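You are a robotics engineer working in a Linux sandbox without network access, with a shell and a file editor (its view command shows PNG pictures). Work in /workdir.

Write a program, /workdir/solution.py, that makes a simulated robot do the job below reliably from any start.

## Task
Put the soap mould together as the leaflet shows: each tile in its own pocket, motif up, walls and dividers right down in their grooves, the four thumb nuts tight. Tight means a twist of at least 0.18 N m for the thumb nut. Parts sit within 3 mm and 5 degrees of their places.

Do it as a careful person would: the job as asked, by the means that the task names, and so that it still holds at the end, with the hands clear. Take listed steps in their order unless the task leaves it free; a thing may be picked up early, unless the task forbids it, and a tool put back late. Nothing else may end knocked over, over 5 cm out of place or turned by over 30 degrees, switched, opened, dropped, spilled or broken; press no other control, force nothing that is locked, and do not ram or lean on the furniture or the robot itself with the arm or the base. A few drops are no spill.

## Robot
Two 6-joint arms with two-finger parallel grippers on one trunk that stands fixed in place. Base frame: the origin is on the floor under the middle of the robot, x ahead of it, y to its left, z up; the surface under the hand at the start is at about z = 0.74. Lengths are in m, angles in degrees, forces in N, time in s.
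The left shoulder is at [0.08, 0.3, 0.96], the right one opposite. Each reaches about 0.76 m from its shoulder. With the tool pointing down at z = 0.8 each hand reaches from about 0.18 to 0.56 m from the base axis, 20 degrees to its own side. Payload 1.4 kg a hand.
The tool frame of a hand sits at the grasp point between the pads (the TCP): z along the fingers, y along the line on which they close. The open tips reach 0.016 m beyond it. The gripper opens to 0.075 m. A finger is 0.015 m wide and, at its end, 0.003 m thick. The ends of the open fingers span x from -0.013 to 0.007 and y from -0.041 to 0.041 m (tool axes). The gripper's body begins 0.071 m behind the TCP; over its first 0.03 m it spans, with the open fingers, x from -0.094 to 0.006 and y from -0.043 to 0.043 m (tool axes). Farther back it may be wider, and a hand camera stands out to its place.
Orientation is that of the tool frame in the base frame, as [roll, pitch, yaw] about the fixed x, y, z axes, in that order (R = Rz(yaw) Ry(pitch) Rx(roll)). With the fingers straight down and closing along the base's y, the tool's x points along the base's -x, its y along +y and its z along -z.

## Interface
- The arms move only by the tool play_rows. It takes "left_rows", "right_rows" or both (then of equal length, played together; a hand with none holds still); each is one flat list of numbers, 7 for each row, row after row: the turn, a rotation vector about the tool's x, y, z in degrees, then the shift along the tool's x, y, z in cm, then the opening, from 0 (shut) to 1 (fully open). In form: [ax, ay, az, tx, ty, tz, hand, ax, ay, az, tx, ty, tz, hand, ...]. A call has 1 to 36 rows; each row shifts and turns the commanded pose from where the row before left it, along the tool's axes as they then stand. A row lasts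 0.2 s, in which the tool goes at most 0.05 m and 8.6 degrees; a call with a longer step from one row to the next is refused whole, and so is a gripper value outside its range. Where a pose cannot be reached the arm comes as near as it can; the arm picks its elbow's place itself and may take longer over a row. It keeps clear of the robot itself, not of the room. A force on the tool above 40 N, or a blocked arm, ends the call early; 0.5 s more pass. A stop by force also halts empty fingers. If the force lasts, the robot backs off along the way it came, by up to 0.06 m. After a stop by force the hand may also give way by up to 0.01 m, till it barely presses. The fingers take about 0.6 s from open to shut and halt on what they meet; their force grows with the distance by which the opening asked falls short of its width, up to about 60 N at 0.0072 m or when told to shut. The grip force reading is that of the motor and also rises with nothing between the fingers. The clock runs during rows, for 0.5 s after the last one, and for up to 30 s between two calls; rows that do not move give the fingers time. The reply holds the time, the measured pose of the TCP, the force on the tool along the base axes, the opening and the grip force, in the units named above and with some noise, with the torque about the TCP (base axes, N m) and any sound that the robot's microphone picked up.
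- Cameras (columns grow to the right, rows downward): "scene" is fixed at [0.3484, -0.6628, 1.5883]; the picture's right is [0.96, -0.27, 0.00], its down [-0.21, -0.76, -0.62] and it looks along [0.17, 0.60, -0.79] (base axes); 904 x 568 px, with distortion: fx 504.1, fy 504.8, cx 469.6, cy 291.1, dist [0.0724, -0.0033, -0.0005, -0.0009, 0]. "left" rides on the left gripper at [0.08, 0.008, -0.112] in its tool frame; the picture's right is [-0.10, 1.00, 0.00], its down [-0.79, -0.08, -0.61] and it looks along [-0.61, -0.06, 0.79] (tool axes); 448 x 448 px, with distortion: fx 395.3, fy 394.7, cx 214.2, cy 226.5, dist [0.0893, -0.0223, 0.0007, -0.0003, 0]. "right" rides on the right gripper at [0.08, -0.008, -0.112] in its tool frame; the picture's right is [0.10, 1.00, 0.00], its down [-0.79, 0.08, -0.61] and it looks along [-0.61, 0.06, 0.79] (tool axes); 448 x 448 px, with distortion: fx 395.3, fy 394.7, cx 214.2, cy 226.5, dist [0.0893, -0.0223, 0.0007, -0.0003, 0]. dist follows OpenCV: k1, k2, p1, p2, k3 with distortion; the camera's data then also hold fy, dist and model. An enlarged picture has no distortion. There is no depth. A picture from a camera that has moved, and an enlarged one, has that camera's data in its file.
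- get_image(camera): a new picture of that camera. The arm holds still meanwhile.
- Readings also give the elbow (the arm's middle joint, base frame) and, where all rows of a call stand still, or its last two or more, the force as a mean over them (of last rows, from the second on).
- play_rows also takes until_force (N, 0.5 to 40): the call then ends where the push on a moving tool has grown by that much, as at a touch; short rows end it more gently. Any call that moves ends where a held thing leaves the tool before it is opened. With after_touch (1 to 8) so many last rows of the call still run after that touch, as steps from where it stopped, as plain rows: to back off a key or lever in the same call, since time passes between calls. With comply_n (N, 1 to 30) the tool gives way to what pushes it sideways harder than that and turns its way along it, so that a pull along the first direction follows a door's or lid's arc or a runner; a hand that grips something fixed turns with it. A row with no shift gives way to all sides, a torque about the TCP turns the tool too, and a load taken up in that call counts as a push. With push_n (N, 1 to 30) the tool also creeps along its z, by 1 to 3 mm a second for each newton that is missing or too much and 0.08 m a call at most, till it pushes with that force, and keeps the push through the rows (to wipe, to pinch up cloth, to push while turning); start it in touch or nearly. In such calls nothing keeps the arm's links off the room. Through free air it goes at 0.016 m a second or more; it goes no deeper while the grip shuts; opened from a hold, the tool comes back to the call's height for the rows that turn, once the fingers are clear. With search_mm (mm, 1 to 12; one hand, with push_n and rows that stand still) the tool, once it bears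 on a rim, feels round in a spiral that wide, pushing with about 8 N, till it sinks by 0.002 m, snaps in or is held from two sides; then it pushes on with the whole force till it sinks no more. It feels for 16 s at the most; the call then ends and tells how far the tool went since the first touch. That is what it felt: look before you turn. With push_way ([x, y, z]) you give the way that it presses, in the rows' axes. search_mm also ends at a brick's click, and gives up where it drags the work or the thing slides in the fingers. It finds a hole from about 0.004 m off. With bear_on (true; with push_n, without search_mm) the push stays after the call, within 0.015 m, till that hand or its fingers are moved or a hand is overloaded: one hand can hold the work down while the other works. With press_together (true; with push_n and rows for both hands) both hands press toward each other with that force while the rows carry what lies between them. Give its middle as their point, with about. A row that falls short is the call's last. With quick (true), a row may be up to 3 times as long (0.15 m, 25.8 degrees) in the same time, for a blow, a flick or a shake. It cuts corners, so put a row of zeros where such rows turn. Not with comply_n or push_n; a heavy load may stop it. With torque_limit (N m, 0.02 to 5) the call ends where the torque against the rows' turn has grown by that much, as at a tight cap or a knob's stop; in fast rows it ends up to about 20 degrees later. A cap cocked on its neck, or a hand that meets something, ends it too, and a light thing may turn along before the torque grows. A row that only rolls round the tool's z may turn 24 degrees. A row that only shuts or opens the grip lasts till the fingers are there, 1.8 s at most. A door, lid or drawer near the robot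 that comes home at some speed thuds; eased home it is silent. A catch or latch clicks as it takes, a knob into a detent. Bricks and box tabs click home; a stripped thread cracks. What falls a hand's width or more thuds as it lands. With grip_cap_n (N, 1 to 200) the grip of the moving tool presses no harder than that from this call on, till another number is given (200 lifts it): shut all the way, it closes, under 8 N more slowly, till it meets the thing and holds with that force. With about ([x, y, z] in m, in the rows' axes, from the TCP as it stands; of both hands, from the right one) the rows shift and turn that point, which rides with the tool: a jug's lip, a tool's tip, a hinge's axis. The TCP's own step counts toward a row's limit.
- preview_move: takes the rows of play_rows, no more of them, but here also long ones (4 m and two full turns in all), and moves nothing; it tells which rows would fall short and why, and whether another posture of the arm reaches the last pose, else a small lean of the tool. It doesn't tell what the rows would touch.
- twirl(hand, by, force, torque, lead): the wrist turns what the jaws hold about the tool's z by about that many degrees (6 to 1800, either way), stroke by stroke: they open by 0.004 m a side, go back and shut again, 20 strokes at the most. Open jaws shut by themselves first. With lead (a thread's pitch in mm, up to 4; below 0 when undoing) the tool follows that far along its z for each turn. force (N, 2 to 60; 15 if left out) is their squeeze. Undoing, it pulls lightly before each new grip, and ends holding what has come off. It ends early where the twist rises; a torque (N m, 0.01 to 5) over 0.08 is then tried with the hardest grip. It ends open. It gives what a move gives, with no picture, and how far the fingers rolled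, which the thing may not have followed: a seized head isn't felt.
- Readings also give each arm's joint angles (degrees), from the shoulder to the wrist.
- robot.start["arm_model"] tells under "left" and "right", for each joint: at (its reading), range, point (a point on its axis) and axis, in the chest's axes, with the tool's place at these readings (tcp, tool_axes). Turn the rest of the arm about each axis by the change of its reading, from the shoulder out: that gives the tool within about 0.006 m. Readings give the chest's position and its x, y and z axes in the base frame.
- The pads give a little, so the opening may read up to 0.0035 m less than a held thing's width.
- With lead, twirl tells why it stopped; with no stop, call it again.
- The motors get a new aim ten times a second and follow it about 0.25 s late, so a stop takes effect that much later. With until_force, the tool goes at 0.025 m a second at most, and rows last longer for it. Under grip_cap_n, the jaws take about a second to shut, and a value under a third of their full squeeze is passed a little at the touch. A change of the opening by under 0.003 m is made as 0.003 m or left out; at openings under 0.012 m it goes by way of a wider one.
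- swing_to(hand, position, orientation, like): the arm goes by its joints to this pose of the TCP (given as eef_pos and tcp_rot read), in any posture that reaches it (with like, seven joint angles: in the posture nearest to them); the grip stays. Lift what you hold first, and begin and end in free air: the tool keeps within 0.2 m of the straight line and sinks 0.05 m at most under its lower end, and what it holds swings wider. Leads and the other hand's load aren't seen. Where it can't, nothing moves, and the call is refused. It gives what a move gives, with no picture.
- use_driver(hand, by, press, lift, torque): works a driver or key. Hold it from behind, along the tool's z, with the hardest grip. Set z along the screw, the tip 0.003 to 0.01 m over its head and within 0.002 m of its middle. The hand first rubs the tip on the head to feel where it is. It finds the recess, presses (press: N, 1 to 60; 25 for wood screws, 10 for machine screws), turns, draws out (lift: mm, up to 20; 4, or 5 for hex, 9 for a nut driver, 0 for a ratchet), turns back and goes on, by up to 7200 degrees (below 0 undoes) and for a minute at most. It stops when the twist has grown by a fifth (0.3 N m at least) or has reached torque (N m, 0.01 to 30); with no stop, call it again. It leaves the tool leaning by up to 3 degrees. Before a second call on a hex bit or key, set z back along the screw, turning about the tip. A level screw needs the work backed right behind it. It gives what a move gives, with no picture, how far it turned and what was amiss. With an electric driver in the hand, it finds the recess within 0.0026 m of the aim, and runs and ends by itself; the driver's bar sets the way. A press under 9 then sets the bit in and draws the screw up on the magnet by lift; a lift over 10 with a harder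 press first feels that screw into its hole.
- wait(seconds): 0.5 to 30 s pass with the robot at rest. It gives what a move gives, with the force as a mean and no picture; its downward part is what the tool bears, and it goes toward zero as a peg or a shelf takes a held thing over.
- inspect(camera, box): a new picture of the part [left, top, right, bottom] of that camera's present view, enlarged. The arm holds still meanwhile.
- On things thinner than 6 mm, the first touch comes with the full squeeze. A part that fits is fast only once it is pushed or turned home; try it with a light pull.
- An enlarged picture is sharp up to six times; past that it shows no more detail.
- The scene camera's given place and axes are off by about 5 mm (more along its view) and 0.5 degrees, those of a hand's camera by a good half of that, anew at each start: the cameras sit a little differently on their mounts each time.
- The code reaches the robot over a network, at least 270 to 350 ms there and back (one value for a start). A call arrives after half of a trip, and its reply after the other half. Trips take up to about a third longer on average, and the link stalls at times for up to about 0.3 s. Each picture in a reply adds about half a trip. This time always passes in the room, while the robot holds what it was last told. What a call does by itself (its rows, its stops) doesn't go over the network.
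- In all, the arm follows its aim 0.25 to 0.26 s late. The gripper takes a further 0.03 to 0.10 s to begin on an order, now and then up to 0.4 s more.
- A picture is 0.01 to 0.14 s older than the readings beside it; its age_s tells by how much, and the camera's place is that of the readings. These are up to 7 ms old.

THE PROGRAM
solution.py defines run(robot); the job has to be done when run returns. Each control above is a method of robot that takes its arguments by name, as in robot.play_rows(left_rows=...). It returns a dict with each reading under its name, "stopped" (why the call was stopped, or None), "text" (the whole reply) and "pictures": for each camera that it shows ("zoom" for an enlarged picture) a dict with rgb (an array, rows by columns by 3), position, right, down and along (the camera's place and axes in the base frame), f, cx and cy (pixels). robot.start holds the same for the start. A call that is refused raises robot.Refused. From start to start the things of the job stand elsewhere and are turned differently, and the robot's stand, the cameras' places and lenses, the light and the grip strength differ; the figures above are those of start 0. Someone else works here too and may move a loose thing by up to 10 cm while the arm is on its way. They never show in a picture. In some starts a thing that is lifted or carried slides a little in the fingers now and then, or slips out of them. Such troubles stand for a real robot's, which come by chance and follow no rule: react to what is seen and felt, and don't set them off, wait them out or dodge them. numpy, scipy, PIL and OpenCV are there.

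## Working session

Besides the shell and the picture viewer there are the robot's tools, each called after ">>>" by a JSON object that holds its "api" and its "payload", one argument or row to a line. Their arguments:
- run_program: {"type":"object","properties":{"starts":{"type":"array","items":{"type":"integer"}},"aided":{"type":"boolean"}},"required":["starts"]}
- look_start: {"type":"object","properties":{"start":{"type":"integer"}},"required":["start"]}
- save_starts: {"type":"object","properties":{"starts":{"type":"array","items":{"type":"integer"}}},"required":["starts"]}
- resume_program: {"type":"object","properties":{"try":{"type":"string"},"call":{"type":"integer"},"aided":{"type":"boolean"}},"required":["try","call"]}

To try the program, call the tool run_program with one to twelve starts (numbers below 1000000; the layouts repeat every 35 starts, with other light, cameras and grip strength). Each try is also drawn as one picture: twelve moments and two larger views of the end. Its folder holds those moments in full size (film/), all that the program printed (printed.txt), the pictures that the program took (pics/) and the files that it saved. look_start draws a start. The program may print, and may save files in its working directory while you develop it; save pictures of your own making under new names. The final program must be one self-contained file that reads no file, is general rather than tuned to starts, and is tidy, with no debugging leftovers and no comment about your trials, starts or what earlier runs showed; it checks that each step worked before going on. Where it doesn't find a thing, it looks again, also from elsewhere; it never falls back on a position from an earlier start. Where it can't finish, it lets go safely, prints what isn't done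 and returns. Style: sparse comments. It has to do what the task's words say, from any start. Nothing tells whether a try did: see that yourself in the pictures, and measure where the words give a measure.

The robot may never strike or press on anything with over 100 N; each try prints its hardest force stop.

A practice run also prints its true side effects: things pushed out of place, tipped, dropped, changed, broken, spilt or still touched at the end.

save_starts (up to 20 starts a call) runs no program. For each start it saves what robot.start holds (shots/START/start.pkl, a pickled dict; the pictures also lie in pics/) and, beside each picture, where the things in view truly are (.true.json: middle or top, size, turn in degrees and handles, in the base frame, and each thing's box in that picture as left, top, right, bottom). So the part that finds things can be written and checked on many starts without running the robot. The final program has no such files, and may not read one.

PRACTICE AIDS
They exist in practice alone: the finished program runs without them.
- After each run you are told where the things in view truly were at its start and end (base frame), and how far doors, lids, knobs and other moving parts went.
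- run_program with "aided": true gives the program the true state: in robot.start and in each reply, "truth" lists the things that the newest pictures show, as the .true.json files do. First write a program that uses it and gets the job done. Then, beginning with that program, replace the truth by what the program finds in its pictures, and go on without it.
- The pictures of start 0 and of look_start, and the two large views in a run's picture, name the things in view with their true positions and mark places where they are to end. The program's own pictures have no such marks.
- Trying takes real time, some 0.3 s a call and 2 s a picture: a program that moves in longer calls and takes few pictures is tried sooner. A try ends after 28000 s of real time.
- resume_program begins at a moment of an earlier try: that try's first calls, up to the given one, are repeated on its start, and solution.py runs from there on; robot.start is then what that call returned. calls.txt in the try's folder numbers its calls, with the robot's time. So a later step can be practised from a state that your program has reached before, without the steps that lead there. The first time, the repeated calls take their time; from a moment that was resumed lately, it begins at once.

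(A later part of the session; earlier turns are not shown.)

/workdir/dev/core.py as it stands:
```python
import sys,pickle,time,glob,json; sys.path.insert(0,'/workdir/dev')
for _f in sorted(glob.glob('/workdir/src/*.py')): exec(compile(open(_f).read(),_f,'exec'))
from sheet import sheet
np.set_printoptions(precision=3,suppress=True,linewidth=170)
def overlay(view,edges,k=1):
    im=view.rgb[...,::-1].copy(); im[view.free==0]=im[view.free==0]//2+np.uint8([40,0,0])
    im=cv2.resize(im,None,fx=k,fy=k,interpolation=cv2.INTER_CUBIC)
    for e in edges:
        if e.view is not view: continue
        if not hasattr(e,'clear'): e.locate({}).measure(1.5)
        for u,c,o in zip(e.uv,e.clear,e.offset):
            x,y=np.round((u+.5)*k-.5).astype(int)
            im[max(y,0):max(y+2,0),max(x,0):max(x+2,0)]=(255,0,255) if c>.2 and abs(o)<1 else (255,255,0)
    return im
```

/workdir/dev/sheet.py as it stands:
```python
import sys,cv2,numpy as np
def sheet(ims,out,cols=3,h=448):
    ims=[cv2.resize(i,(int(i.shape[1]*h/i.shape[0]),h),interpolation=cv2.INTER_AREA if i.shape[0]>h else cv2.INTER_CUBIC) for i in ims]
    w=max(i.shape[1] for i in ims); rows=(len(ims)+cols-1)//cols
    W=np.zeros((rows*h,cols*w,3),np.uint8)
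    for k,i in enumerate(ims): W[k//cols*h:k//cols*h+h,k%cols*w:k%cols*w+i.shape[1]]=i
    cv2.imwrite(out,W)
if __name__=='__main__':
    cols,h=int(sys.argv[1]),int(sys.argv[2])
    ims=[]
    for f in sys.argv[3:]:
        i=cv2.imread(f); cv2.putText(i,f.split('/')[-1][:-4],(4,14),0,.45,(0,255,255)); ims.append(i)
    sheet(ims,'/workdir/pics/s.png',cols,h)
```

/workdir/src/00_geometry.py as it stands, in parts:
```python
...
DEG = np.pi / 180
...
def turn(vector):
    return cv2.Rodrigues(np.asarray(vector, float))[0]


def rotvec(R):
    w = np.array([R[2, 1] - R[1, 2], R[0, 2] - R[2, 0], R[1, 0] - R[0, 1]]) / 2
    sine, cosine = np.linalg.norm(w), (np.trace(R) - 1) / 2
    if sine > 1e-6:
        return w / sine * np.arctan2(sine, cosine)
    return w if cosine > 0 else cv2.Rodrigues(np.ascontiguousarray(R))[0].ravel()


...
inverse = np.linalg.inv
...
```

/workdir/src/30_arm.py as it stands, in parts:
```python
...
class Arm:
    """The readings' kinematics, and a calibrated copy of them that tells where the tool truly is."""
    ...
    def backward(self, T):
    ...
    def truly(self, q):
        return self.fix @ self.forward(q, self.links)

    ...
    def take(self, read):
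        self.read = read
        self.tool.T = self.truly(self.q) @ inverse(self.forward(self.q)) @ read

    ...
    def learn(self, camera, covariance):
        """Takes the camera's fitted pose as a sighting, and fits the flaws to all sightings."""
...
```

View /workdir/pics/s.png

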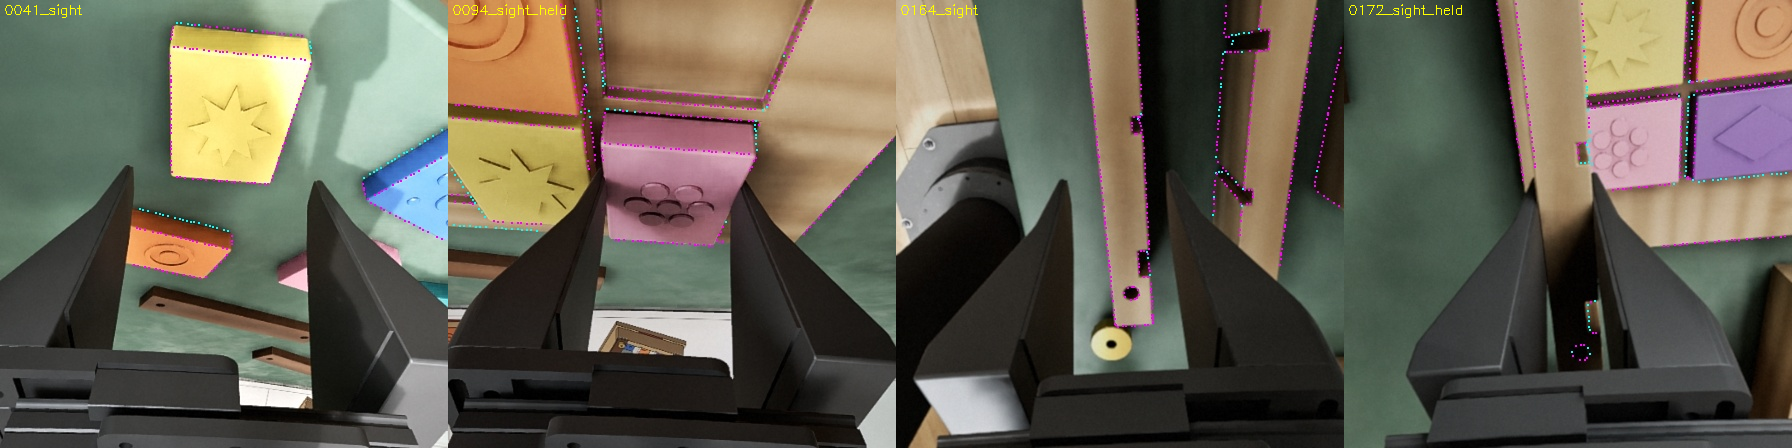

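```bash
cd /workdir/dev && cat > c6.py <<'EOF'
from core import *
data=pickle.load(open('cal.pkl','rb'))
for (run,h),D in data.items():
    D=[d for d in D if d['s'][0]>.7]; arm=Arm(h); arm.camera.T=D[0]['mount']
    for d in D: d['q']=arm.backward(d['T']); d['seen']=d['cam']@inverse(d['mount'])
    for d in D:
        if d['q'][2]>55*DEG:
            arm.q=d['q']; arm.take(d['T']); arm.learn(d['seen']@arm.camera.T,d['cov'])
    print(run,h,(arm.flaws[42:]*(1,1.5,1.5,3,2,2)).round(1),arm.flaws[:3]*10)
    for d in sorted(D,key=lambda d:d['q'][2])[:9]:
        T=arm.truly(d['q']); a=-arm.side*d['q'][0]; R=turn((0,0,a))
        print('  ',(d['q']/DEG).round(0),'res',(R.T@(d['seen'][:3,3]-T[:3,3])*1e3).round(1),(R.T@rotvec(d['seen'][:3,:3]@T[:3,:3].T)/DEG).round(1),'raw',(R.T@(d['seen'][:3,3]-d['T'][:3,3])*1e3).round(1),(R.T@rotvec(d['seen'][:3,:3]@d['T'][:3,:3].T)/DEG).round(1))
EOF
python3 c6.py; cat ../runs/012_start0/calls.txt | tail -4; python3 - <<'EOF'
import json,glob
f=sorted(glob.glob('/workdir/runs/012_start0/pics/*.json'))[-1]; print(f,open(f).read()[:600])
EOF
```

```text
007_start0 left [-0.1  0.1  0.7  2.4  0.1  0.5] [14.576 -1.256 -5.402]
   [ 21.  51.  48.  77.  75. -87.] res [-1.1 -1.3 -0.1] [ 0.1 -0.1 -0.1] raw [-4.2  3.  -9.8] [0.8 3.3 0.4]
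   [ 13.  46.  49.  82.  67. -64.] res [-0.8  1.  -0.8] [0.  0.  0.1] raw [-1.9  1.8 -8.1] [0.7 3.4 0.6]
   [ 27.  42.  52.  79.  86. -75.] res [-1.3 -1.8  0.3] [ 0.2 -0.2 -0.1] raw [ -3.9   2.5 -10. ] [1.  3.2 0.5]
   [30. 38. 58. 82. 79. 60.] res [ 0.2  1.2 -0.2] [-0.1 -0.1  0. ] raw [  3.7   9.3 -10.5] [0.7 3.4 0.5]
   [ 32.  39.  59.  69.  79. 103.] res [ 0.1  0.8 -0.3] [0.1 0.1 0.1] raw [  2.7  11.8 -15.3] [0.9 3.6 0.7]
   [ 24.  46.  59.  68.  79. -14.] res [0.6 0.6 0.5] [-0.2 -0.   0.2] raw [ 1.5  4.5 -7.7] [0.6 3.3 0.7]
   [36. 39. 60. 74. 83. 78.] res [ 0.4  0.5 -0.1] [-0.   0.1  0.1] raw [  2.4  11.5 -12.6] [0.8 3.7 0.6]
   [30. 34. 61. 78. 79. 57.] res [-0.7 -0.2  0.4] [-0.  -0.  -0.1] raw [  3.    7.5 -10.7] [0.8 3.5 0.4]
   [ 20.  33.  64.  76.  79. -57.] res [-0.1 -0.8 -0.2] [ 0.1  0.  -0.1] raw [-1.5  1.  -9. ] [0.9 3.4 0.4]
007_start0 right [ 0.2  0.1  0.2  1.6  2.  -1.6] [ 4.745  3.573 -5.089]
   [ 47.  57.  40.  80.  98. -23.] res [-0.3 -0.4  0.3] [0.  0.  0.1] raw [ 2.5 -8.6 -1.7] [-2.7  2.6  2. ]
   [ 39.  54.  40.  81.  89. -31.] res [-0.1 -0.5 -0.5] [-0.1 -0.   0. ] raw [ 3.  -8.1 -3.5] [-2.8  2.3  1.9]
   [31. 55. 43. 78. 75. -4.] res [-0.3 -2.3 -1.2] [-0.1  0.2 -0. ] raw [  0.8 -10.1  -6.9] [-2.7  2.   1.9]
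   [  20.   53.   44.   75.   69. -105.] res [-0.5 -0.9  0.8] [-0.3 -0.2 -0.2] raw [ 3.7 -2.  -3.9] [-3.4  1.2  1.5]
   [21. 45. 49. 83. 72. 40.] res [ 0.3 -0.8 -0.1] [ 0.  -0.   0.1] raw [-1.7 -6.2 -7.3] [-2.5  1.5  2. ]
   [54. 39. 49. 82. 98. 98.] res [-0.6 -0.4 -0.7] [-0. -0.  0.] raw [-4.5 -4.9 -9.4] [-2.8  2.3  1.7]
   [48. 41. 51. 82. 97. 73.] res [-0.2 -0.1 -0. ] [-0.  -0.1 -0. ] raw [-3.9 -6.1 -6.7] [-2.7  2.2  1.8]
   [ 33.  44.  57.  69.  92. -27.] res [0.2 0.8 0. ] [0.1 0.1 0.1] raw [ 2.7 -5.9 -2.1] [-2.7  2.4  1.8]
   [48. 38. 60. 76. 96. 86.] res [-0.1 -0.8 -0.8] [ 0.  -0.  -0.1] raw [-4.3 -6.  -8.1] [-2.6  2.2  1.8]
007_start11 left [ 0.   0.5  0.2  5.2 -0.5 -0.2] [22.036  1.    -7.792]
   [33. 59. 30. 81. 77. 80.] res [-9.8 -3.2 -3. ] [-0.4  0.2  0.5] raw [-11.9  13.1 -18.1] [-0.1  5.6  0.2]
   [29. 57. 39. 77. 80. -9.] res [-10.5  -2.   -1.9] [-0.2  0.6  0.5] raw [-11.2   8.9 -10.9] [-0.3  6.3  0.1]
   [ 46.  54.  45.  77. 107.  13.] res [-3.2 -2.5 -0.1] [-0.3  0.   0. ] raw [-7.4 15.  -9.1] [-0.3  5.9 -0.4]
   [ 33.  49.  45.  78.  83. -29.] res [-6.3 -1.7 -1.6] [-0.   0.4  0.3] raw [ -8.5   8.9 -11.4] [-0.1  6.3 -0.2]
   [ 34.  53.  48.  69.  80. -38.] res [-7.  -1.4 -1.6] [-0.1  0.5  0.3] raw [-10.3   9.6 -13. ] [-0.1  6.4 -0.2]
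   [ 27.  42.  49.  81.  79. -51.] res [-5.4 -1.9 -1.5] [0.1 0.2 0.1] raw [ -7.2   5.2 -11.4] [ 0.   6.1 -0.3]
   [44. 40. 51. 83. 96. 20.] res [ 1.4  0.2 -0.5] [ 0.1 -0.4  0. ] raw [ -2.4  16.7 -10.2] [ 0.1  5.3 -0.4]
   [40. 46. 52. 74. 86. 54.] res [-1.9  0.2 -0.3] [ 0.1 -0.   0.1] raw [ -5.9  18.  -12.6] [ 0.2  5.5 -0.3]
   [ 53.  44.  53.  82. 109.  43.] res [ 0.6  0.4 -0.2] [ 0.  -0.3  0.1] raw [-6.4 20.8 -8.8] [ 0.1  5.5 -0.4]
007_start11 right [-0.1 -0.1  0.3 -2.7  0.4 -0.6] [-9.165  2.898 -2.279]
   [ 30.  59.  36.  82.  89. -31.] res [-1.   1.2 -1. ] [-0.1  0.   0.2] raw [ 0.5  6.2 -7.2] [-1.  -2.1  0.8]
   [26. 51. 43. 80. 82. 62.] res [ 0.1 -0.9 -0.1] [-0.   0.2 -0.1] raw [ 1.9  4.4 -6.1] [-1.  -2.1  0.4]
   [  14.   51.   48.   76.   68. -112.] res [-1.4 -0.5  1.2] [-0.4 -0.4 -0.1] raw [-1.2  1.9 -2. ] [-1.5 -3.   0.4]
   [ 34.  49.  50.  78. 100.  90.] res [-0.2  0.2  0.6] [0.2 0.  0.1] raw [ 3.   5.9 -5.1] [-0.7 -2.   0.6]
   [35. 41. 59. 72. 96. 91.] res [ 0.1 -1.   0.3] [ 0.1  0.1 -0.1] raw [ 3.4  5.2 -4.4] [-0.9 -2.   0.4]
   [34. 45. 59. 69. 92. 74.] res [-0.1  1.1  0.4] [-0.1  0.1  0.1] raw [ 2.8  7.1 -4.9] [-1.1 -2.   0.6]
   [ 44.  38.  63.  75. 108. -42.] res [ 0.1 -0.6 -0.8] [-0.1  0.1 -0.1] raw [ 2.6  6.5 -6.6] [-1.  -1.7  0.4]
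   [ 22.  44.  64.  70.  73. 109.] res [-0.   0.4  0. ] [-0.  -0.   0.1] raw [ 0.6  4.8 -5.2] [-1.  -2.5  0.7]
   [ 40.  28.  70.  72. 100.  89.] res [0.1 0.1 0.8] [ 0.2 -0.1 -0. ] raw [ 4.2  7.  -3.8] [-0.8 -2.   0.5]
169 265.2 s play_rows
170 266.5 s play_rows
171 274.0 s play_rows
172 274.3 s get_image
/workdir/runs/012_start0/pics/203_left.json {"position": [0.5402, 0.0066, 1.0168], "right": [-0.9905, 0.123, -0.061], "down": [0.0898, 0.9168, 0.389], "along": [0.1038, 0.3799, -0.9192], "f": 395.3, "cx": 214.2, "cy": 226.5, "fy": 394.7, "dist": [0.0893, -0.0223, 0.0007, -0.0003, 0], "model": "radial", "age_s": 0.087}
```

```bash
cd /workdir && ls -la . src dev && wc -l src/*.py dev/debug.py dev/t1.py dev/core.py
```

```text
.:
total 92
drwxr-xr-x  8 agent agent  4096 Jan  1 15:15 .
drwxr-xr-x 22 root  root   4096 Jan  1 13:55 ..
drwxr-xr-x  2 agent agent  4096 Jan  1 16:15 dev
drwxr-xr-x  2 agent agent  4096 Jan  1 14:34 pics
drwxr-xr-x 14 agent agent  4096 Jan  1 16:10 runs
drwxr-xr-x 37 agent agent  4096 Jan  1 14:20 shots
-rw-r--r--  1 agent agent 56617 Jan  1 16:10 solution.py
drwxr-xr-x  2 agent agent  4096 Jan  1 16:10 src
drwxr-xr-x  3 agent agent  4096 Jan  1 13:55 start0

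dev:
total 220
drwxr-xr-x 2 agent agent  4096 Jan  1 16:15 .
drwxr-xr-x 8 agent agent  4096 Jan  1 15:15 ..
-rw-r--r-- 1 agent agent   269 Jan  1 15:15 build.py
-rw-r--r-- 1 agent agent  1227 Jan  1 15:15 c1.py
-rw-r--r-- 1 agent agent  2522 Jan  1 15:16 c2.py
-rw-r--r-- 1 agent agent  1633 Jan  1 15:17 c3.py
-rw-r--r-- 1 agent agent  1847 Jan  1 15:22 c4.py
-rw-r--r-- 1 agent agent  1518 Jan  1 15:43 c5.py
-rw-r--r-- 1 agent agent   843 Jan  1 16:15 c6.py
-rw-r--r-- 1 agent agent 83505 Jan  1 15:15 cal.pkl
-rw-r--r-- 1 agent agent  1402 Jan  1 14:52 cams.pkl
-rw-r--r-- 1 agent agent   770 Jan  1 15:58 core.py
-rw-r--r-- 1 agent agent  3984 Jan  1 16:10 debug.py
-rw-r--r-- 1 agent agent  1605 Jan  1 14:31 e1.py
-rw-r--r-- 1 agent agent  1682 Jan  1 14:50 e2.py
-rw-r--r-- 1 agent agent  2347 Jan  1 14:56 e3.py
-rw-r--r-- 1 agent agent   646 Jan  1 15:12 e4.py
-rw-r--r-- 1 agent agent  1607 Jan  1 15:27 e5.py
-rw-r--r-- 1 agent agent  1067 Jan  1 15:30 e6.py
-rw-r--r-- 1 agent agent  2127 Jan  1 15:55 f1.py
-rw-r--r-- 1 agent agent  3871 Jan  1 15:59 f2.py
-rw-r--r-- 1 agent agent  1199 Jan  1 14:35 g1.py
-rw-r--r-- 1 agent agent  2714 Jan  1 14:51 g2.py
-rw-r--r-- 1 agent agent  3431 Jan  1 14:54 g3.py
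-rw-r--r-- 1 agent agent  4912 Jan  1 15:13 geofit.py
-rw-r--r-- 1 agent agent  1201 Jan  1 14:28 k0.py
-rw-r--r-- 1 agent agent   542 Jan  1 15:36 k1.py
-rw-r--r-- 1 agent agent  1561 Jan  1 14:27 layouts.py
-rw-r--r-- 1 agent agent  4283 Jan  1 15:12 lib0.py
-rw-r--r-- 1 agent agent  1253 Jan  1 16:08 p1.py
-rw-r--r-- 1 agent agent   668 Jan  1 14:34 sheet.py
-rw-r--r-- 1 agent agent   441 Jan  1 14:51 show.py
-rw-r--r-- 1 agent agent  1235 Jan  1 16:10 t1.py

src:
total 72
drwxr-xr-x 2 agent agent  4096 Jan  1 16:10 .
drwxr-xr-x 8 agent agent  4096 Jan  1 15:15 ..
-rw-r--r-- 1 agent agent  3000 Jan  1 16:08 00_geometry.py
-rw-r--r-- 1 agent agent  8253 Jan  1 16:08 10_shapes.py
-rw-r--r-- 1 agent agent 12769 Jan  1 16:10 20_vision.py
-rw-r--r-- 1 agent agent 10125 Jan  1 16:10 30_arm.py
-rw-r--r-- 1 agent agent  9362 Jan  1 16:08 40_plan.py
-rw-r--r-- 1 agent agent  7887 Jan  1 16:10 60_job.py
  123 src/00_geometry.py
  170 src/10_shapes.py
  238 src/20_vision.py
  213 src/30_arm.py
  199 src/40_plan.py
  167 src/60_job.py
   69 dev/debug.py
   21 dev/t1.py
   14 dev/core.py
 1214 total
```

```bash
cd /workdir && cat src/00_geometry.py src/10_shapes.py src/20_vision.py
```

```text
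"""Assembles the soap mould with two soft arms, guided by edge models fitted to the cameras' pictures."""
import itertools

import cv2
import numpy as np

MM = 0.001
DEG = np.pi / 180
TABLE = 0.74
UP = np.array([0.0, 0.0, 1.0])
RNG = np.random.default_rng(0)


# ---------------------------------------------------------------- poses

def turn(vector):
    return cv2.Rodrigues(np.asarray(vector, float))[0]


def rotvec(R):
    w = np.array([R[2, 1] - R[1, 2], R[0, 2] - R[2, 0], R[1, 0] - R[0, 1]]) / 2
    sine, cosine = np.linalg.norm(w), (np.trace(R) - 1) / 2
    if sine > 1e-6:
        return w / sine * np.arctan2(sine, cosine)
    return w if cosine > 0 else cv2.Rodrigues(np.ascontiguousarray(R))[0].ravel()


def pose(R=None, p=(0, 0, 0)):
    T = np.eye(4)
    if R is not None:
        T[:3, :3] = R
    T[:3, 3] = p
    return T


def shift(x=0.0, y=0.0, z=0.0):
    return pose(None, (x, y, z))


def flat(x, y, z, yaw):
    return pose(turn((0, 0, yaw)), (x, y, z))


inverse = np.linalg.inv


def apply(T, points):
    return np.asarray(points, float) @ T[:3, :3].T + T[:3, 3]


def from_twist(x):
    return pose(turn(x[3:]), x[:3])


def to_twist(T):
    return np.r_[T[:3, 3], rotvec(T[:3, :3])]


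def about(point, vector):
    R = turn(vector)
    return pose(R, point - R @ point)


def yaw_of(T):
    return np.arctan2(T[1, 0], T[0, 0])


def wrap(angle, period=2 * np.pi):
    return (angle + period / 2) % period - period / 2


def unit(v):
    return v / (np.linalg.norm(v, axis=-1, keepdims=True) + 1e-12)


def between(A, B, share):
    return pose(A[:3, :3] @ turn(share * rotvec(A[:3, :3].T @ B[:3, :3])), A[:3, 3] + share * (B[:3, 3] - A[:3, 3]))


def line(A, B, step, angle=6 * DEG):
    """Evenly spaced poses after A, up to B."""
    count = int(max(np.array(gap(A, B)) / (step, angle))) + 1
    return [between(A, B, (i + 1) / count) for i in range(count)]


def downward(yaw, tilt=0.0, p=(0, 0, 0)):
    """A tool that points down, its camera looking towards yaw; tilt swings the fingers that way."""
    return pose(turn((0, 0, yaw)) @ turn((0, -tilt, 0)) @ np.diag([-1.0, 1.0, -1.0]), p)


def gap(A, B):
    D = inverse(A) @ B
    return np.linalg.norm(D[:3, 3]), np.linalg.norm(rotvec(D[:3, :3]))


def spread(xyz, degrees):
    """Standard deviations of a pose, from millimetres and degrees."""
    return np.r_[np.ones(3) * xyz * MM, np.ones(3) * degrees * DEG]


def on_table(xy, degrees):
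    return spread((xy, xy, 0), (0, 0, degrees))


class Node:
    """A frame whose pose is given relative to a parent frame."""

    def __init__(self, T, parent=None):
        self.T, self.parent = T, parent

    @property
    def world(self):
        return self.T if self.parent is None else self.parent.world @ self.T

    def chain(self):
        return [self] + (self.parent.chain() if self.parent else [])

    def attach(self, parent):
        W = self.world
        self.parent = parent
        self.T = W if parent is None else inverse(parent.world) @ W


# ---------------------------------------------------------------- the parts' shapes (given in mm)

class Shape:
    """Boxes for hiding and collisions, and points along the edges for finding the part in pictures."""

    def __init__(self, size, boxes):
        self.size = np.array(size) * MM
        self.boxes = np.array(boxes, float).reshape(-1, 3, 2) * MM
        self.points = np.zeros((0, 18))
        self.rods = []

    def add(self, p, tangent, n1, n2, w1, w2, weight, margin, step=0.5):
        rank = (np.arange(len(p)) - len(p) // 2) * 0.618034 % 1
        columns = (p * MM, tangent, n1, n2, w1 * MM, w2 * MM, weight, np.c_[margin] * MM, rank[:, None], step * MM)
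        rows = np.hstack([np.broadcast_to(c, (len(p), np.shape(c)[-1] if np.ndim(c) else 1)) for c in columns])
        self.points = np.vstack([self.points, rows])

    def edge(self, a, b, n1, n2, w1, w2, weight=1.0):
        a, b = np.array(a, float), np.array(b, float)
        length = np.linalg.norm(b - a)
        step = 0.5 if length < 60 else 1.0
        s = np.arange(step / 2, length, step)
        self.add(a + s[:, None] * unit(b - a), unit(b - a), n1, n2, w1, w2, weight, np.minimum(s, length - s), step)

    def prism(self, outline, low, high, axes=np.eye(3), hollow=False, lower=0.6):
        """The outline runs anticlockwise round a solid; a hollow is cut down from a face at height high."""
        outline = np.array(outline, float)[::-1 if hollow else 1]
        sides = np.roll(outline, -1, 0) - outline
        lengths = np.linalg.norm(sides, axis=1)
        normals = unit(np.c_[sides[:, 1], -sides[:, 0], 0 * lengths]) @ axes
        width, up = np.ptp(outline, axis=0).min(), axes[2]
        for i, a in enumerate(outline):
            b = a + sides[i]
            at = lambda c, h: np.r_[c, h] @ axes
            self.edge(at(a, high), at(b, high), up, normals[i], width, high - low)
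            self.edge(at(a, low), at(b, low), up if hollow else -up, normals[i], width, high - low, lower)
            if np.cross(normals[i - 1], normals[i]) @ np.cross(axes[0], axes[1]) > 0:
                self.edge(at(a, low), at(a, high), normals[i - 1], normals[i], lengths[i - 1], lengths[i], 0.8)
        return self

    def ring(self, x, y, z, radius, side=0, weight=1.0):
        a = np.arange(0, 2 * np.pi, 0.4 / radius)
        out = np.c_[np.cos(a), np.sin(a), 0 * a]
        self.add((x, y, z) + radius * out, np.cross(UP, out), UP, out * side if side else UP, 99, 99, weight, 99 + a, 0.4)
        return self

    def rod(self, x, y, radius, low, high):
        self.rods.append(np.array([x, y, radius, low, high]) * MM)
        return self

    def samples(self, eye):
        rows = [self.points]
        for x, y, radius, low, high in self.rods:
            z = np.arange(low, high, 0.5 * MM)
            away = np.array([x, y, 0]) - eye * (1, 1, 0)
            for side in unit(np.cross(UP, away)) * [[1], [-1]]:
                row = np.tile(np.r_[(x, y, 0) + radius * side, UP, side, side, 1, 1, 0.7, 1, 0, 0.5 * MM], (len(z), 1))
                row[:, 2], row[:, 16] = z, np.arange(len(z)) * 0.618034 % 1
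                rows.append(row)
        return np.vstack(rows)


def rectangle(width, depth, x=0.0, y=0.0):
    return [(x + i * width / 2, y + j * depth / 2) for i, j in ((-1, -1), (1, -1), (1, 1), (-1, 1))]


def notched(length, low, high, notches):
    """A rectangle's outline with notches (middle, width, depth) in its upper side, and the rectangles that fill it."""
    outline, fill, right = [(-length / 2, low), (length / 2, low), (length / 2, high)], [], length / 2
    for middle, width, depth in sorted(notches, reverse=True):
        a, b = middle + width / 2, middle - width / 2
        outline += [(a, high), (a, high - depth), (b, high - depth), (b, high)]
        fill += [(a, right, low, high), (b, a, low, high - depth)]
        right = b
    return outline + [(-length / 2, high)], fill + [(-length / 2, right, low, high)]


def block(x, y, z):
    return Shape((x, y, z), [(-x / 2, x / 2, -y / 2, y / 2, 0, z)]).prism(rectangle(x, y), 0, z)


def wall(length, thickness, grooves):
    outline, fill = notched(length, -thickness / 2, thickness / 2, grooves)
    return Shape((length, thickness, 50), [f + (0, 50) for f in fill]).prism(outline, 0, 50)


def divider(length, slots, from_above):
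    outline, fill = notched(length, 0 if from_above else -50, 50 if from_above else 0, [(s, 6.4, 25) for s in slots])
    boxes = [(a, b, -2.5, 2.5) + ((c, d) if from_above else (-d, -c)) for a, b, c, d in fill]
    axes = np.array([[1, 0, 0], [0, 0, 1 if from_above else -1], [0, 1, 0]], float)
    return Shape((length, 5, 50), boxes).prism(outline, -2.5, 2.5, axes, lower=1.0)


PLATE, POCKET_DEPTH, STUD_TOP = 16, 4, 91
STUDS = [(x, y) for y in (83.5, -83.5) for x in (-104, 104)]
POCKETS = {'pink': (-57, 38.5), 'yellow': (0, 38.5), 'teal': (57, 38.5),
           'purple': (-57, -38.5), 'orange': (0, -38.5), 'blue': (57, -38.5)}


def base_shape():
    floor = PLATE - POCKET_DEPTH
    boxes = [(-130, 130, -100, 100, 0, floor)]
    boxes += [(a, b, -100, 100, floor, PLATE) for a, b in ((-130, -82.8), (-31.2, -25.8), (25.8, 31.2), (82.8, 130))]
    boxes += [(-130, 130, a, b, floor, PLATE) for a, b in ((-100, -74.3), (-2.7, 2.7), (74.3, 100))]
    boxes += [(x - 2.5, x + 2.5, y - 2.5, y + 2.5, PLATE, STUD_TOP - 1) for x, y in STUDS]
    shape = Shape((260, 200, PLATE), boxes).prism(rectangle(260, 200), 0, PLATE, lower=0.4)
    for x, y in POCKETS.values():
        shape.prism(rectangle(51.6, 71.6, x, y), floor, PLATE, hollow=True, lower=0.3)
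    for x, y in STUDS:
        shape.rod(x, y, 2.9, PLATE + 2, STUD_TOP - 1.5).ring(x, y, STUD_TOP, 2.0, weight=0.4)
    for a, b in (((-45, -100), (-45, -93.8)), ((-45, -93.8), (45, -93.8)), ((45, -93.8), (45, -100))):
        shape.edge((*a, PLATE), (*b, PLATE), UP, UP, 99, 99)
    return shape


def rack_shape():
    outline, fill = notched(110, 0, 20, [(y, 6.4, 14) for y in (-40, 0, 40)])
    axes = np.array([[0, 1, 0], [0, 0, 1], [1, 0, 0]], float)
    return Shape((120, 110, 20), [(-60, 60) + f for f in fill]).prism(outline, -60, 60, axes, lower=1.0)


def nut_shape():
    shape = Shape((24, 24, 15), [(-11, 11, -5, 5, 0, 15), (-5, 5, -11, 11, 0, 15), (-8.5, 8.5, -8.5, 8.5, 0, 15)])
    return shape.ring(0, 0, 15, 12, side=1).ring(0, 0, 15, 3.2).rod(0, 0, 12.3, 6, 14)


def open_fingers_shape():
    """The outline of the open fingers as a hand's camera sees it, in the tool's frame."""
    outline = np.array([(6.4, 14.6, -29.6), (6.4, 11.4, -21.6), (6.4, 7.8, -13.6), (6.4, 6.2, -5.6), (6.4, 4.8, 2.4),
                        (6.4, 3.4, 10.4), (6.4, 2.7, 14.4), (6.4, 0, 14.4), (0.4, 0, 14.7), (-4.6, 0, 14.5),
                        (-8.6, 0, 10.2), (-13.6, 0, 4.9), (-21.6, 0, -5.6), (-31.6, 0, -21.8)]) + (0, 37.5, 0)
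    shape, facing = Shape((0, 0, 0), [0] * 6), np.array([0.6, 0, -0.8])
    for points in (outline, outline * (1, -1, 1)):
            shape.edge(a, b, facing, facing, 99, 99)
    shape.points[:, 15] = 1
    return shape


SHAPES = {
    'fingers': open_fingers_shape(),
    'base': base_shape(),
    'tile': block(70, 50, 14),
    'long wall': wall(244, 18, [(-89, 13.2, 5), (-28.5, 6.2, 4), (28.5, 6.2, 4), (89, 13.2, 5)])
    .ring(-104, 0, 50, 3.5).ring(104, 0, 50, 3.5),
    'end wall': wall(157, 12, [(0, 6.2, 4)]),
    'long divider': divider(172, (-28.5, 28.5), True),
    'cross divider': divider(155, (0,), False),
    'bar': block(196, 34, 10).ring(-83.5, 0, 10, 4.1).ring(83.5, 0, 10, 4.1),
    'nut': nut_shape(),
    'rack': rack_shape(),
}


class Thing(Node):
    def __init__(self, kind, T, name=None, parent=None):
        super().__init__(T, parent)
        self.kind, self.name, self.shape = kind, name or kind, SHAPES[kind]


def blocked(eye, points, boxes):
    """Which of the sight lines from the eye to the points pass through a box."""
    way = points - eye
    way = np.where(abs(way) < 1e-9, 1e-9, way)
    t = (boxes[None] - eye[None, None, :, None]) / way[:, None, :, None]
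    enter = np.minimum(t[..., 0], t[..., 1]).max(2)
    leave = np.maximum(t[..., 0], t[..., 1]).min(2)
    return ((enter < leave) & (enter < 1) & (leave > 0)).any(1)


# ---------------------------------------------------------------- fitting shapes to pictures

# Sections of a finger: height, back and front along the tool's x, and thickness, in mm.
FINGER = np.array([(15.5, -5, 6.5, 2.4), (8, -12, 6.5, 3.8), (0, -20, 6.5, 5.3), (-13, -33, 6.5, 8), (-22, -44, 6.5, 12),
                   (-37, -66, 6.5, 19), (-47, -96, 6.5, 26), (-60, -96, 6.5, 28)]) * MM
DIRECTIONS = 12


def corners(box):
    return np.array(list(itertools.product(*box)))


class View:
    """A picture, the frame of the camera that took it, and what hides the scene in it."""

    def __init__(self, picture, camera, screens=()):
        self.rgb, self.camera, self.screens = picture['rgb'], camera, list(screens)
        self.f = np.array([picture['f'], picture.get('fy', picture['f'])])
        self.centre = np.array([picture['cx'], picture['cy']])
        self.dist = picture.get('dist')
        self.size = np.array(self.rgb.shape[1::-1])
        self.free = np.ones(self.rgb.shape[:2], np.uint8)
        tone = cv2.GaussianBlur(100 * np.log(self.rgb + np.float32(60)), (0, 0), 0.8)
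        self.gx, self.gy = (cv2.Sobel(tone, cv2.CV_32F, *d, scale=0.125) for d in ((1, 0), (0, 1)))
        self.maps = {}

    def pixels(self, X):
        x = X[..., :2] / np.maximum(X[..., 2:], 1e-3)
        if self.dist is not None:
            k1, k2, p1, p2 = self.dist[:4]
            r = np.minimum((x * x).sum(-1, keepdims=True), 2.0)
            x = x * (1 + k1 * r + k2 * r * r + 2 * x @ np.array([[p2], [p1]])) + r * (p2, p1)
        return x * self.f + self.centre

    def project(self, points):
        return self.pixels(apply(inverse(self.camera.world), points))

    def inside(self, uv, border=3):
        within = ((uv > border) & (uv < self.size - 1 - border)).all(-1)
        i = np.clip(np.round(uv), 0, self.size - 1).astype(int)
        return within & (self.free[i[..., 1], i[..., 0]] > 0)

    def mask_gripper(self, opening, margin=1.2 * MM):
        hulls = [corners([(-0.096, -0.001), (-0.06, 0.06), (-0.085, -0.059)])]
        for side in (1, -1):
            rings = [[(x, side * (opening / 2 + y), z) for x in (back, front) for y in (0, thick)]
                     for z, back, front, thick in FINGER]
            hulls += [np.array(a + b) for a, b in zip(rings, rings[1:])]
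        for hull in hulls:
            uv = self.pixels(apply(inverse(self.camera.T), hull))
            cv2.fillConvexPoly(self.free, cv2.convexHull(np.clip(uv, -9999, 9999).astype(np.int32)), 0)
        size = 2 * int(margin / 0.14 * self.f[0]) + 3
        self.free = cv2.erode(self.free, np.ones((size, size), np.uint8))
        return self

    def edge_maps(self, blur):
        """How much of an edge there is near each pixel, for each direction, less the local average."""
        if not self.maps:
            xx, yy, xy = ((a * b).sum(2) for a, b in ((self.gx, self.gx), (self.gy, self.gy), (self.gx, self.gy)))
            strength = np.sqrt(xx + yy)
            bins = (np.arctan2(2 * xy, xx - yy) / 2 / np.pi * DIRECTIONS).astype(np.float32)
            ridge = np.clip(strength - cv2.blur(strength, (7, 7)), 0, None)
            ridge *= self.free / (ridge + 1.5)
            self.maps[0] = [ridge * np.clip(1.4 - abs(wrap(bins - k, DIRECTIONS)), 0, 1) for k in range(DIRECTIONS)]
        if blur not in self.maps:
            layers = [cv2.GaussianBlur(m, (0, 0), blur) - cv2.blur(m, (25, 25)) for m in self.maps[0]]
            self.maps[blur] = np.pad(np.array(layers) * np.hypot(blur, 0.8), ((0, 0), (1, 1), (1, 1)))
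        return self.maps[blur]


class Edges:
    """The points on some things' edges that a view should show."""

    def __init__(self, view, things, others, spacing):
        self.view = view
        eye, to_camera = view.camera.world[:3, 3], inverse(view.camera.world)
        solids = [(inverse(t.world), t.shape.boxes) for t in {*things, *others}] + view.screens
        rows, owner = [np.zeros((0, 7))], []
        for k, thing in enumerate(things):
            W = thing.world
            local_eye = apply(inverse(W), eye)
            S = thing.shape.samples(local_eye)
            X = apply(to_camera @ W, S[:, :3])
            sight = unit(local_eye - S[:, :3])
            scale = view.f[0] / np.maximum(X[:, 2], 1e-3)
            across = np.cross(S[:, 3:6], sight)
            along = np.linalg.norm(across, axis=1) * scale
            facing = np.c_[(S[:, 6:9] * sight).sum(1), (S[:, 9:12] * sight).sum(1)]
            keep = (X[:, 2] > 0.03) & (S[:, 16] < S[:, 17] * along / spacing) & (S[:, 15] * along > 1.2)
            keep &= (facing.max(1) > -0.1) & view.inside(view.pixels(X))
            S, facing, scale = S[keep], facing[keep], scale[keep]
            narrow = ((facing > 0) & (facing * S[:, 12:14] * scale[:, None] < 3) & (S[:, 12:14] < 0.09)).any(1)
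            probe = apply(W, S[:, :3] + 0.25 * MM * (S[:, 6:9] + S[:, 9:12]))
            seen = probe[:, 2] > TABLE - 0.02
            for to_local, boxes in solids:
                local, origin = apply(to_local, probe), apply(to_local, eye)
                hull = np.c_[boxes[:, :, 0].min(0), boxes[:, :, 1].max(0)]
                near = np.flatnonzero(seen & blocked(origin, local, hull[None]))
                seen[near[blocked(origin, local[near], boxes)]] = False
            weight = S[:, 14] * np.where(narrow, 0.25, 1)
            rows.append(np.c_[S[:, :6], weight][seen])
            owner += [k] * int(seen.sum())
        rows = np.vstack(rows)
        self.things, self.owner = things, np.array(owner, int)
        self.local, self.tangent, self.weight = rows[:, :3], rows[:, 3:6], rows[:, 6]

    def locate(self, priors):
        """Their pixels, their normals in the picture, and how the pixels move with the free frames."""
        view, C = self.view, self.view.camera.world
        W = np.array([t.world for t in self.things])[self.owner]
        X = np.einsum('nij,nj->ni', W[:, :3, :3], self.local) + W[:, :3, 3]
        Xc = apply(inverse(C), X)
        self.uv = view.pixels(Xc)
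        lens = np.zeros((len(X), 2, 3))
        lens[:, 0, 0] = lens[:, 1, 1] = 1
        lens[:, :, 2] = -Xc[:, :2] / Xc[:, 2:]
        lens = (lens * (view.f[0] / Xc[:, 2, None, None])) @ C[:3, :3].T
        t = unit(np.einsum('nij,njk,nk->ni', lens, W[:, :3, :3], self.tangent))
        self.normal = np.c_[-t[:, 1], t[:, 0]]
        blocks = []
        for node, root in priors.items():
            sign = np.array([node in t.chain() for t in self.things])[self.owner] - 1.0 * (node in view.camera.chain())
            N = node.world
            motion = np.concatenate([lens, np.cross((X - N[:3, 3])[:, None], lens)], 2)
            blocks.append(sign[:, None, None] * (motion @ (np.kron(np.eye(2), N[:3, :3]) @ root)))
        self.jacobian = np.concatenate(blocks, 2) if blocks else np.zeros((len(X), 2, 0))
        return self

    def score(self, steps, blur):
        maps = self.view.edge_maps(blur)
        pick = slice(None, None, 1 + len(self.uv) * len(steps) // 1500000)
        layer = np.round(np.arctan2(self.normal[pick, 1], self.normal[pick, 0]) / np.pi * DIRECTIONS).astype(int)
        J, steps = self.jacobian[pick].astype(np.float32), steps.astype(np.float32)
        u, v = (np.clip(self.uv[pick, i, None].astype(np.float32) + 1.5 + J[:, i] @ steps.T, 0, self.view.size[i] + 1)
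                .astype(np.int32) for i in (0, 1))
        return self.weight[pick] @ maps[layer[:, None] % DIRECTIONS, v, u] * pick.step

    def measure(self, reach):
        """The offset of the picture's edge from each point along its normal, and how clear that edge is."""
        s = np.arange(-reach - 1, reach + 1.1, 0.5)
        grid = (self.uv[:, None] + self.normal[:, None] * s[:, None]).astype(np.float32)
        gx, gy = (cv2.remap(g, grid[..., 0], grid[..., 1], cv2.INTER_CUBIC) for g in (self.view.gx, self.view.gy))
        nx, ny = self.normal.T[:, :, None, None]
        across, along = (np.linalg.norm(g, axis=2) for g in (gx * nx + gy * ny, gy * nx - gx * ny))
        a, b, c = across[:, :-2], across[:, 1:-1], across[:, 2:]
        clear = np.clip(b - 1.5 * along[:, 1:-1] - 0.5 * across.min(1, keepdims=True), 0, None)
        clear = clear / (clear + 2.5) * ((b >= a) & (b > c))
        i = np.arange(len(b)), (clear * np.exp(-0.5 * (s[1:-1] / reach) ** 2 * 2)).argmax(1)
        self.offset = s[1:-1][i[1]] + 0.25 * np.clip((a[i] - c[i]) / np.minimum(a[i] - 2 * b[i] + c[i], -1e-6), -2, 2)
        self.clear = clear[i] * self.view.inside(self.uv + self.normal * self.offset[:, None], 2)
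        return self


class Fit:
    """Moves the frames in priors (frame: spread, or a root of its covariance) so that the things match the views."""

    def __init__(self, views, things, priors, others=(), spacing=5.0):
        self.views, self.things, self.others, self.spacing = views, list(things), list(others), spacing
        self.priors = {n: np.diag(p)[:, p > 0] if p.ndim == 1 else p for n, p in priors.items()}
        ends = np.cumsum([0] + [p.shape[1] for p in self.priors.values()])
        self.slices = {n: slice(a, b) for n, a, b in zip(self.priors, ends, ends[1:])}
        self.start = {n: n.T.copy() for n in self.priors}
        self.x = np.zeros(ends[-1])
        self.covariance = np.eye(len(self.x))
        self.edges = []

    def put(self, x):
        self.x = x
        for node, root in self.priors.items():
            node.T = self.start[node] @ from_twist(root @ x[self.slices[node]])

    def undo(self):
        self.put(0 * self.x)

    def collect(self, things=None):
        edges = [Edges(view, things or self.things, self.things + self.others, self.spacing) for view in self.views]
        self.edges = [e for e in edges if len(e.owner)]

    def search(self, nodes=None, things=None, count=4000):
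        """Tries poses from all over the prior, and closes in on the best of them."""
        self.collect(things)
        if not self.edges:
            return self
        free = np.zeros(len(self.x), bool)
        for node in nodes or self.priors:
            free[self.slices[node]] = True
        J = np.vstack([e.locate(self.priors).jacobian.reshape(-1, len(free)) for e in self.edges])[:, free]
        power, axes = np.linalg.eigh(2 * J.T @ J / len(J))
        reach = np.sqrt(np.maximum(power, 1e-9))
        tries = RNG.normal(size=(count, free.sum())) * 1.2 @ axes.T - self.x[free]
        tries[0] = 0
        for blur, keep in ((4.0, 60), (4.0, 40), (2.0, 25), (2.0, 15), (1.0, 8), (1.0, 1))[2 * (reach.max() < 5):]:
            steps = np.zeros((len(tries), len(free)))
            steps[:, free] = tries
            value = sum(e.score(steps, blur) for e in self.edges) - 0.5 * ((self.x + steps) ** 2).sum(1)
            best, open_ = [], np.ones(len(tries), bool)
            while open_.any() and len(best) < keep:
                best.append(tries[np.where(open_, value, -np.inf).argmax()])
                open_ &= np.linalg.norm((tries - best[-1]) @ axes * reach, axis=1) > 0.5 * blur
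            jitter = RNG.normal(size=(len(best), 1500 // len(best), free.sum())) * np.minimum(0.45 * blur / reach, 0.6)
            jitter[:, 0] = 0
            tries = (np.array(best)[:, None] + jitter @ axes.T).reshape(-1, free.sum())
        x = self.x.copy()
        x[free] += best[0]
        self.put(x)
        return self

    def refine(self, reaches=(3.0, 2.0, 1.5)):
        self.collect()
        for reach in reaches if self.edges else ():
            J = np.vstack([np.einsum('ni,nik->nk', e.locate(self.priors).normal, e.jacobian) for e in self.edges])
            offset = np.concatenate([e.measure(reach).offset for e in self.edges])
            trust = np.concatenate([e.weight * e.clear for e in self.edges]) / 0.6 ** 2
            step = np.zeros(len(self.x))
            for _ in range(4):
                w = trust / (1 + ((offset - J @ step) / (0.35 * reach)) ** 2) ** 2
                H = J.T @ (J * w[:, None]) + np.eye(len(step))
                step = np.linalg.solve(H, J.T @ (w * offset) - self.x)
            self.covariance = np.linalg.inv(H)
            self.put(self.x + step)
        for e in self.edges:
            e.locate({}).measure(1.5)
        return self

    def support(self, thing=None):
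        """The share of the expected edge points that the pictures bear out, and their number."""
        found = total = 0.0
        for e in self.edges:
            w = e.weight * np.array([thing in (None, t) for t in e.things])[e.owner]
            found += w @ (np.minimum(e.clear / 0.4, 1) * np.exp(-0.5 * (e.offset / 0.8) ** 2))
            total += w.sum()
        return found / max(total, 1e-9), total

    def error(self, node):
        root, s = self.priors[node], self.slices[node]
        return root @ self.covariance[s, s] @ root.T
```

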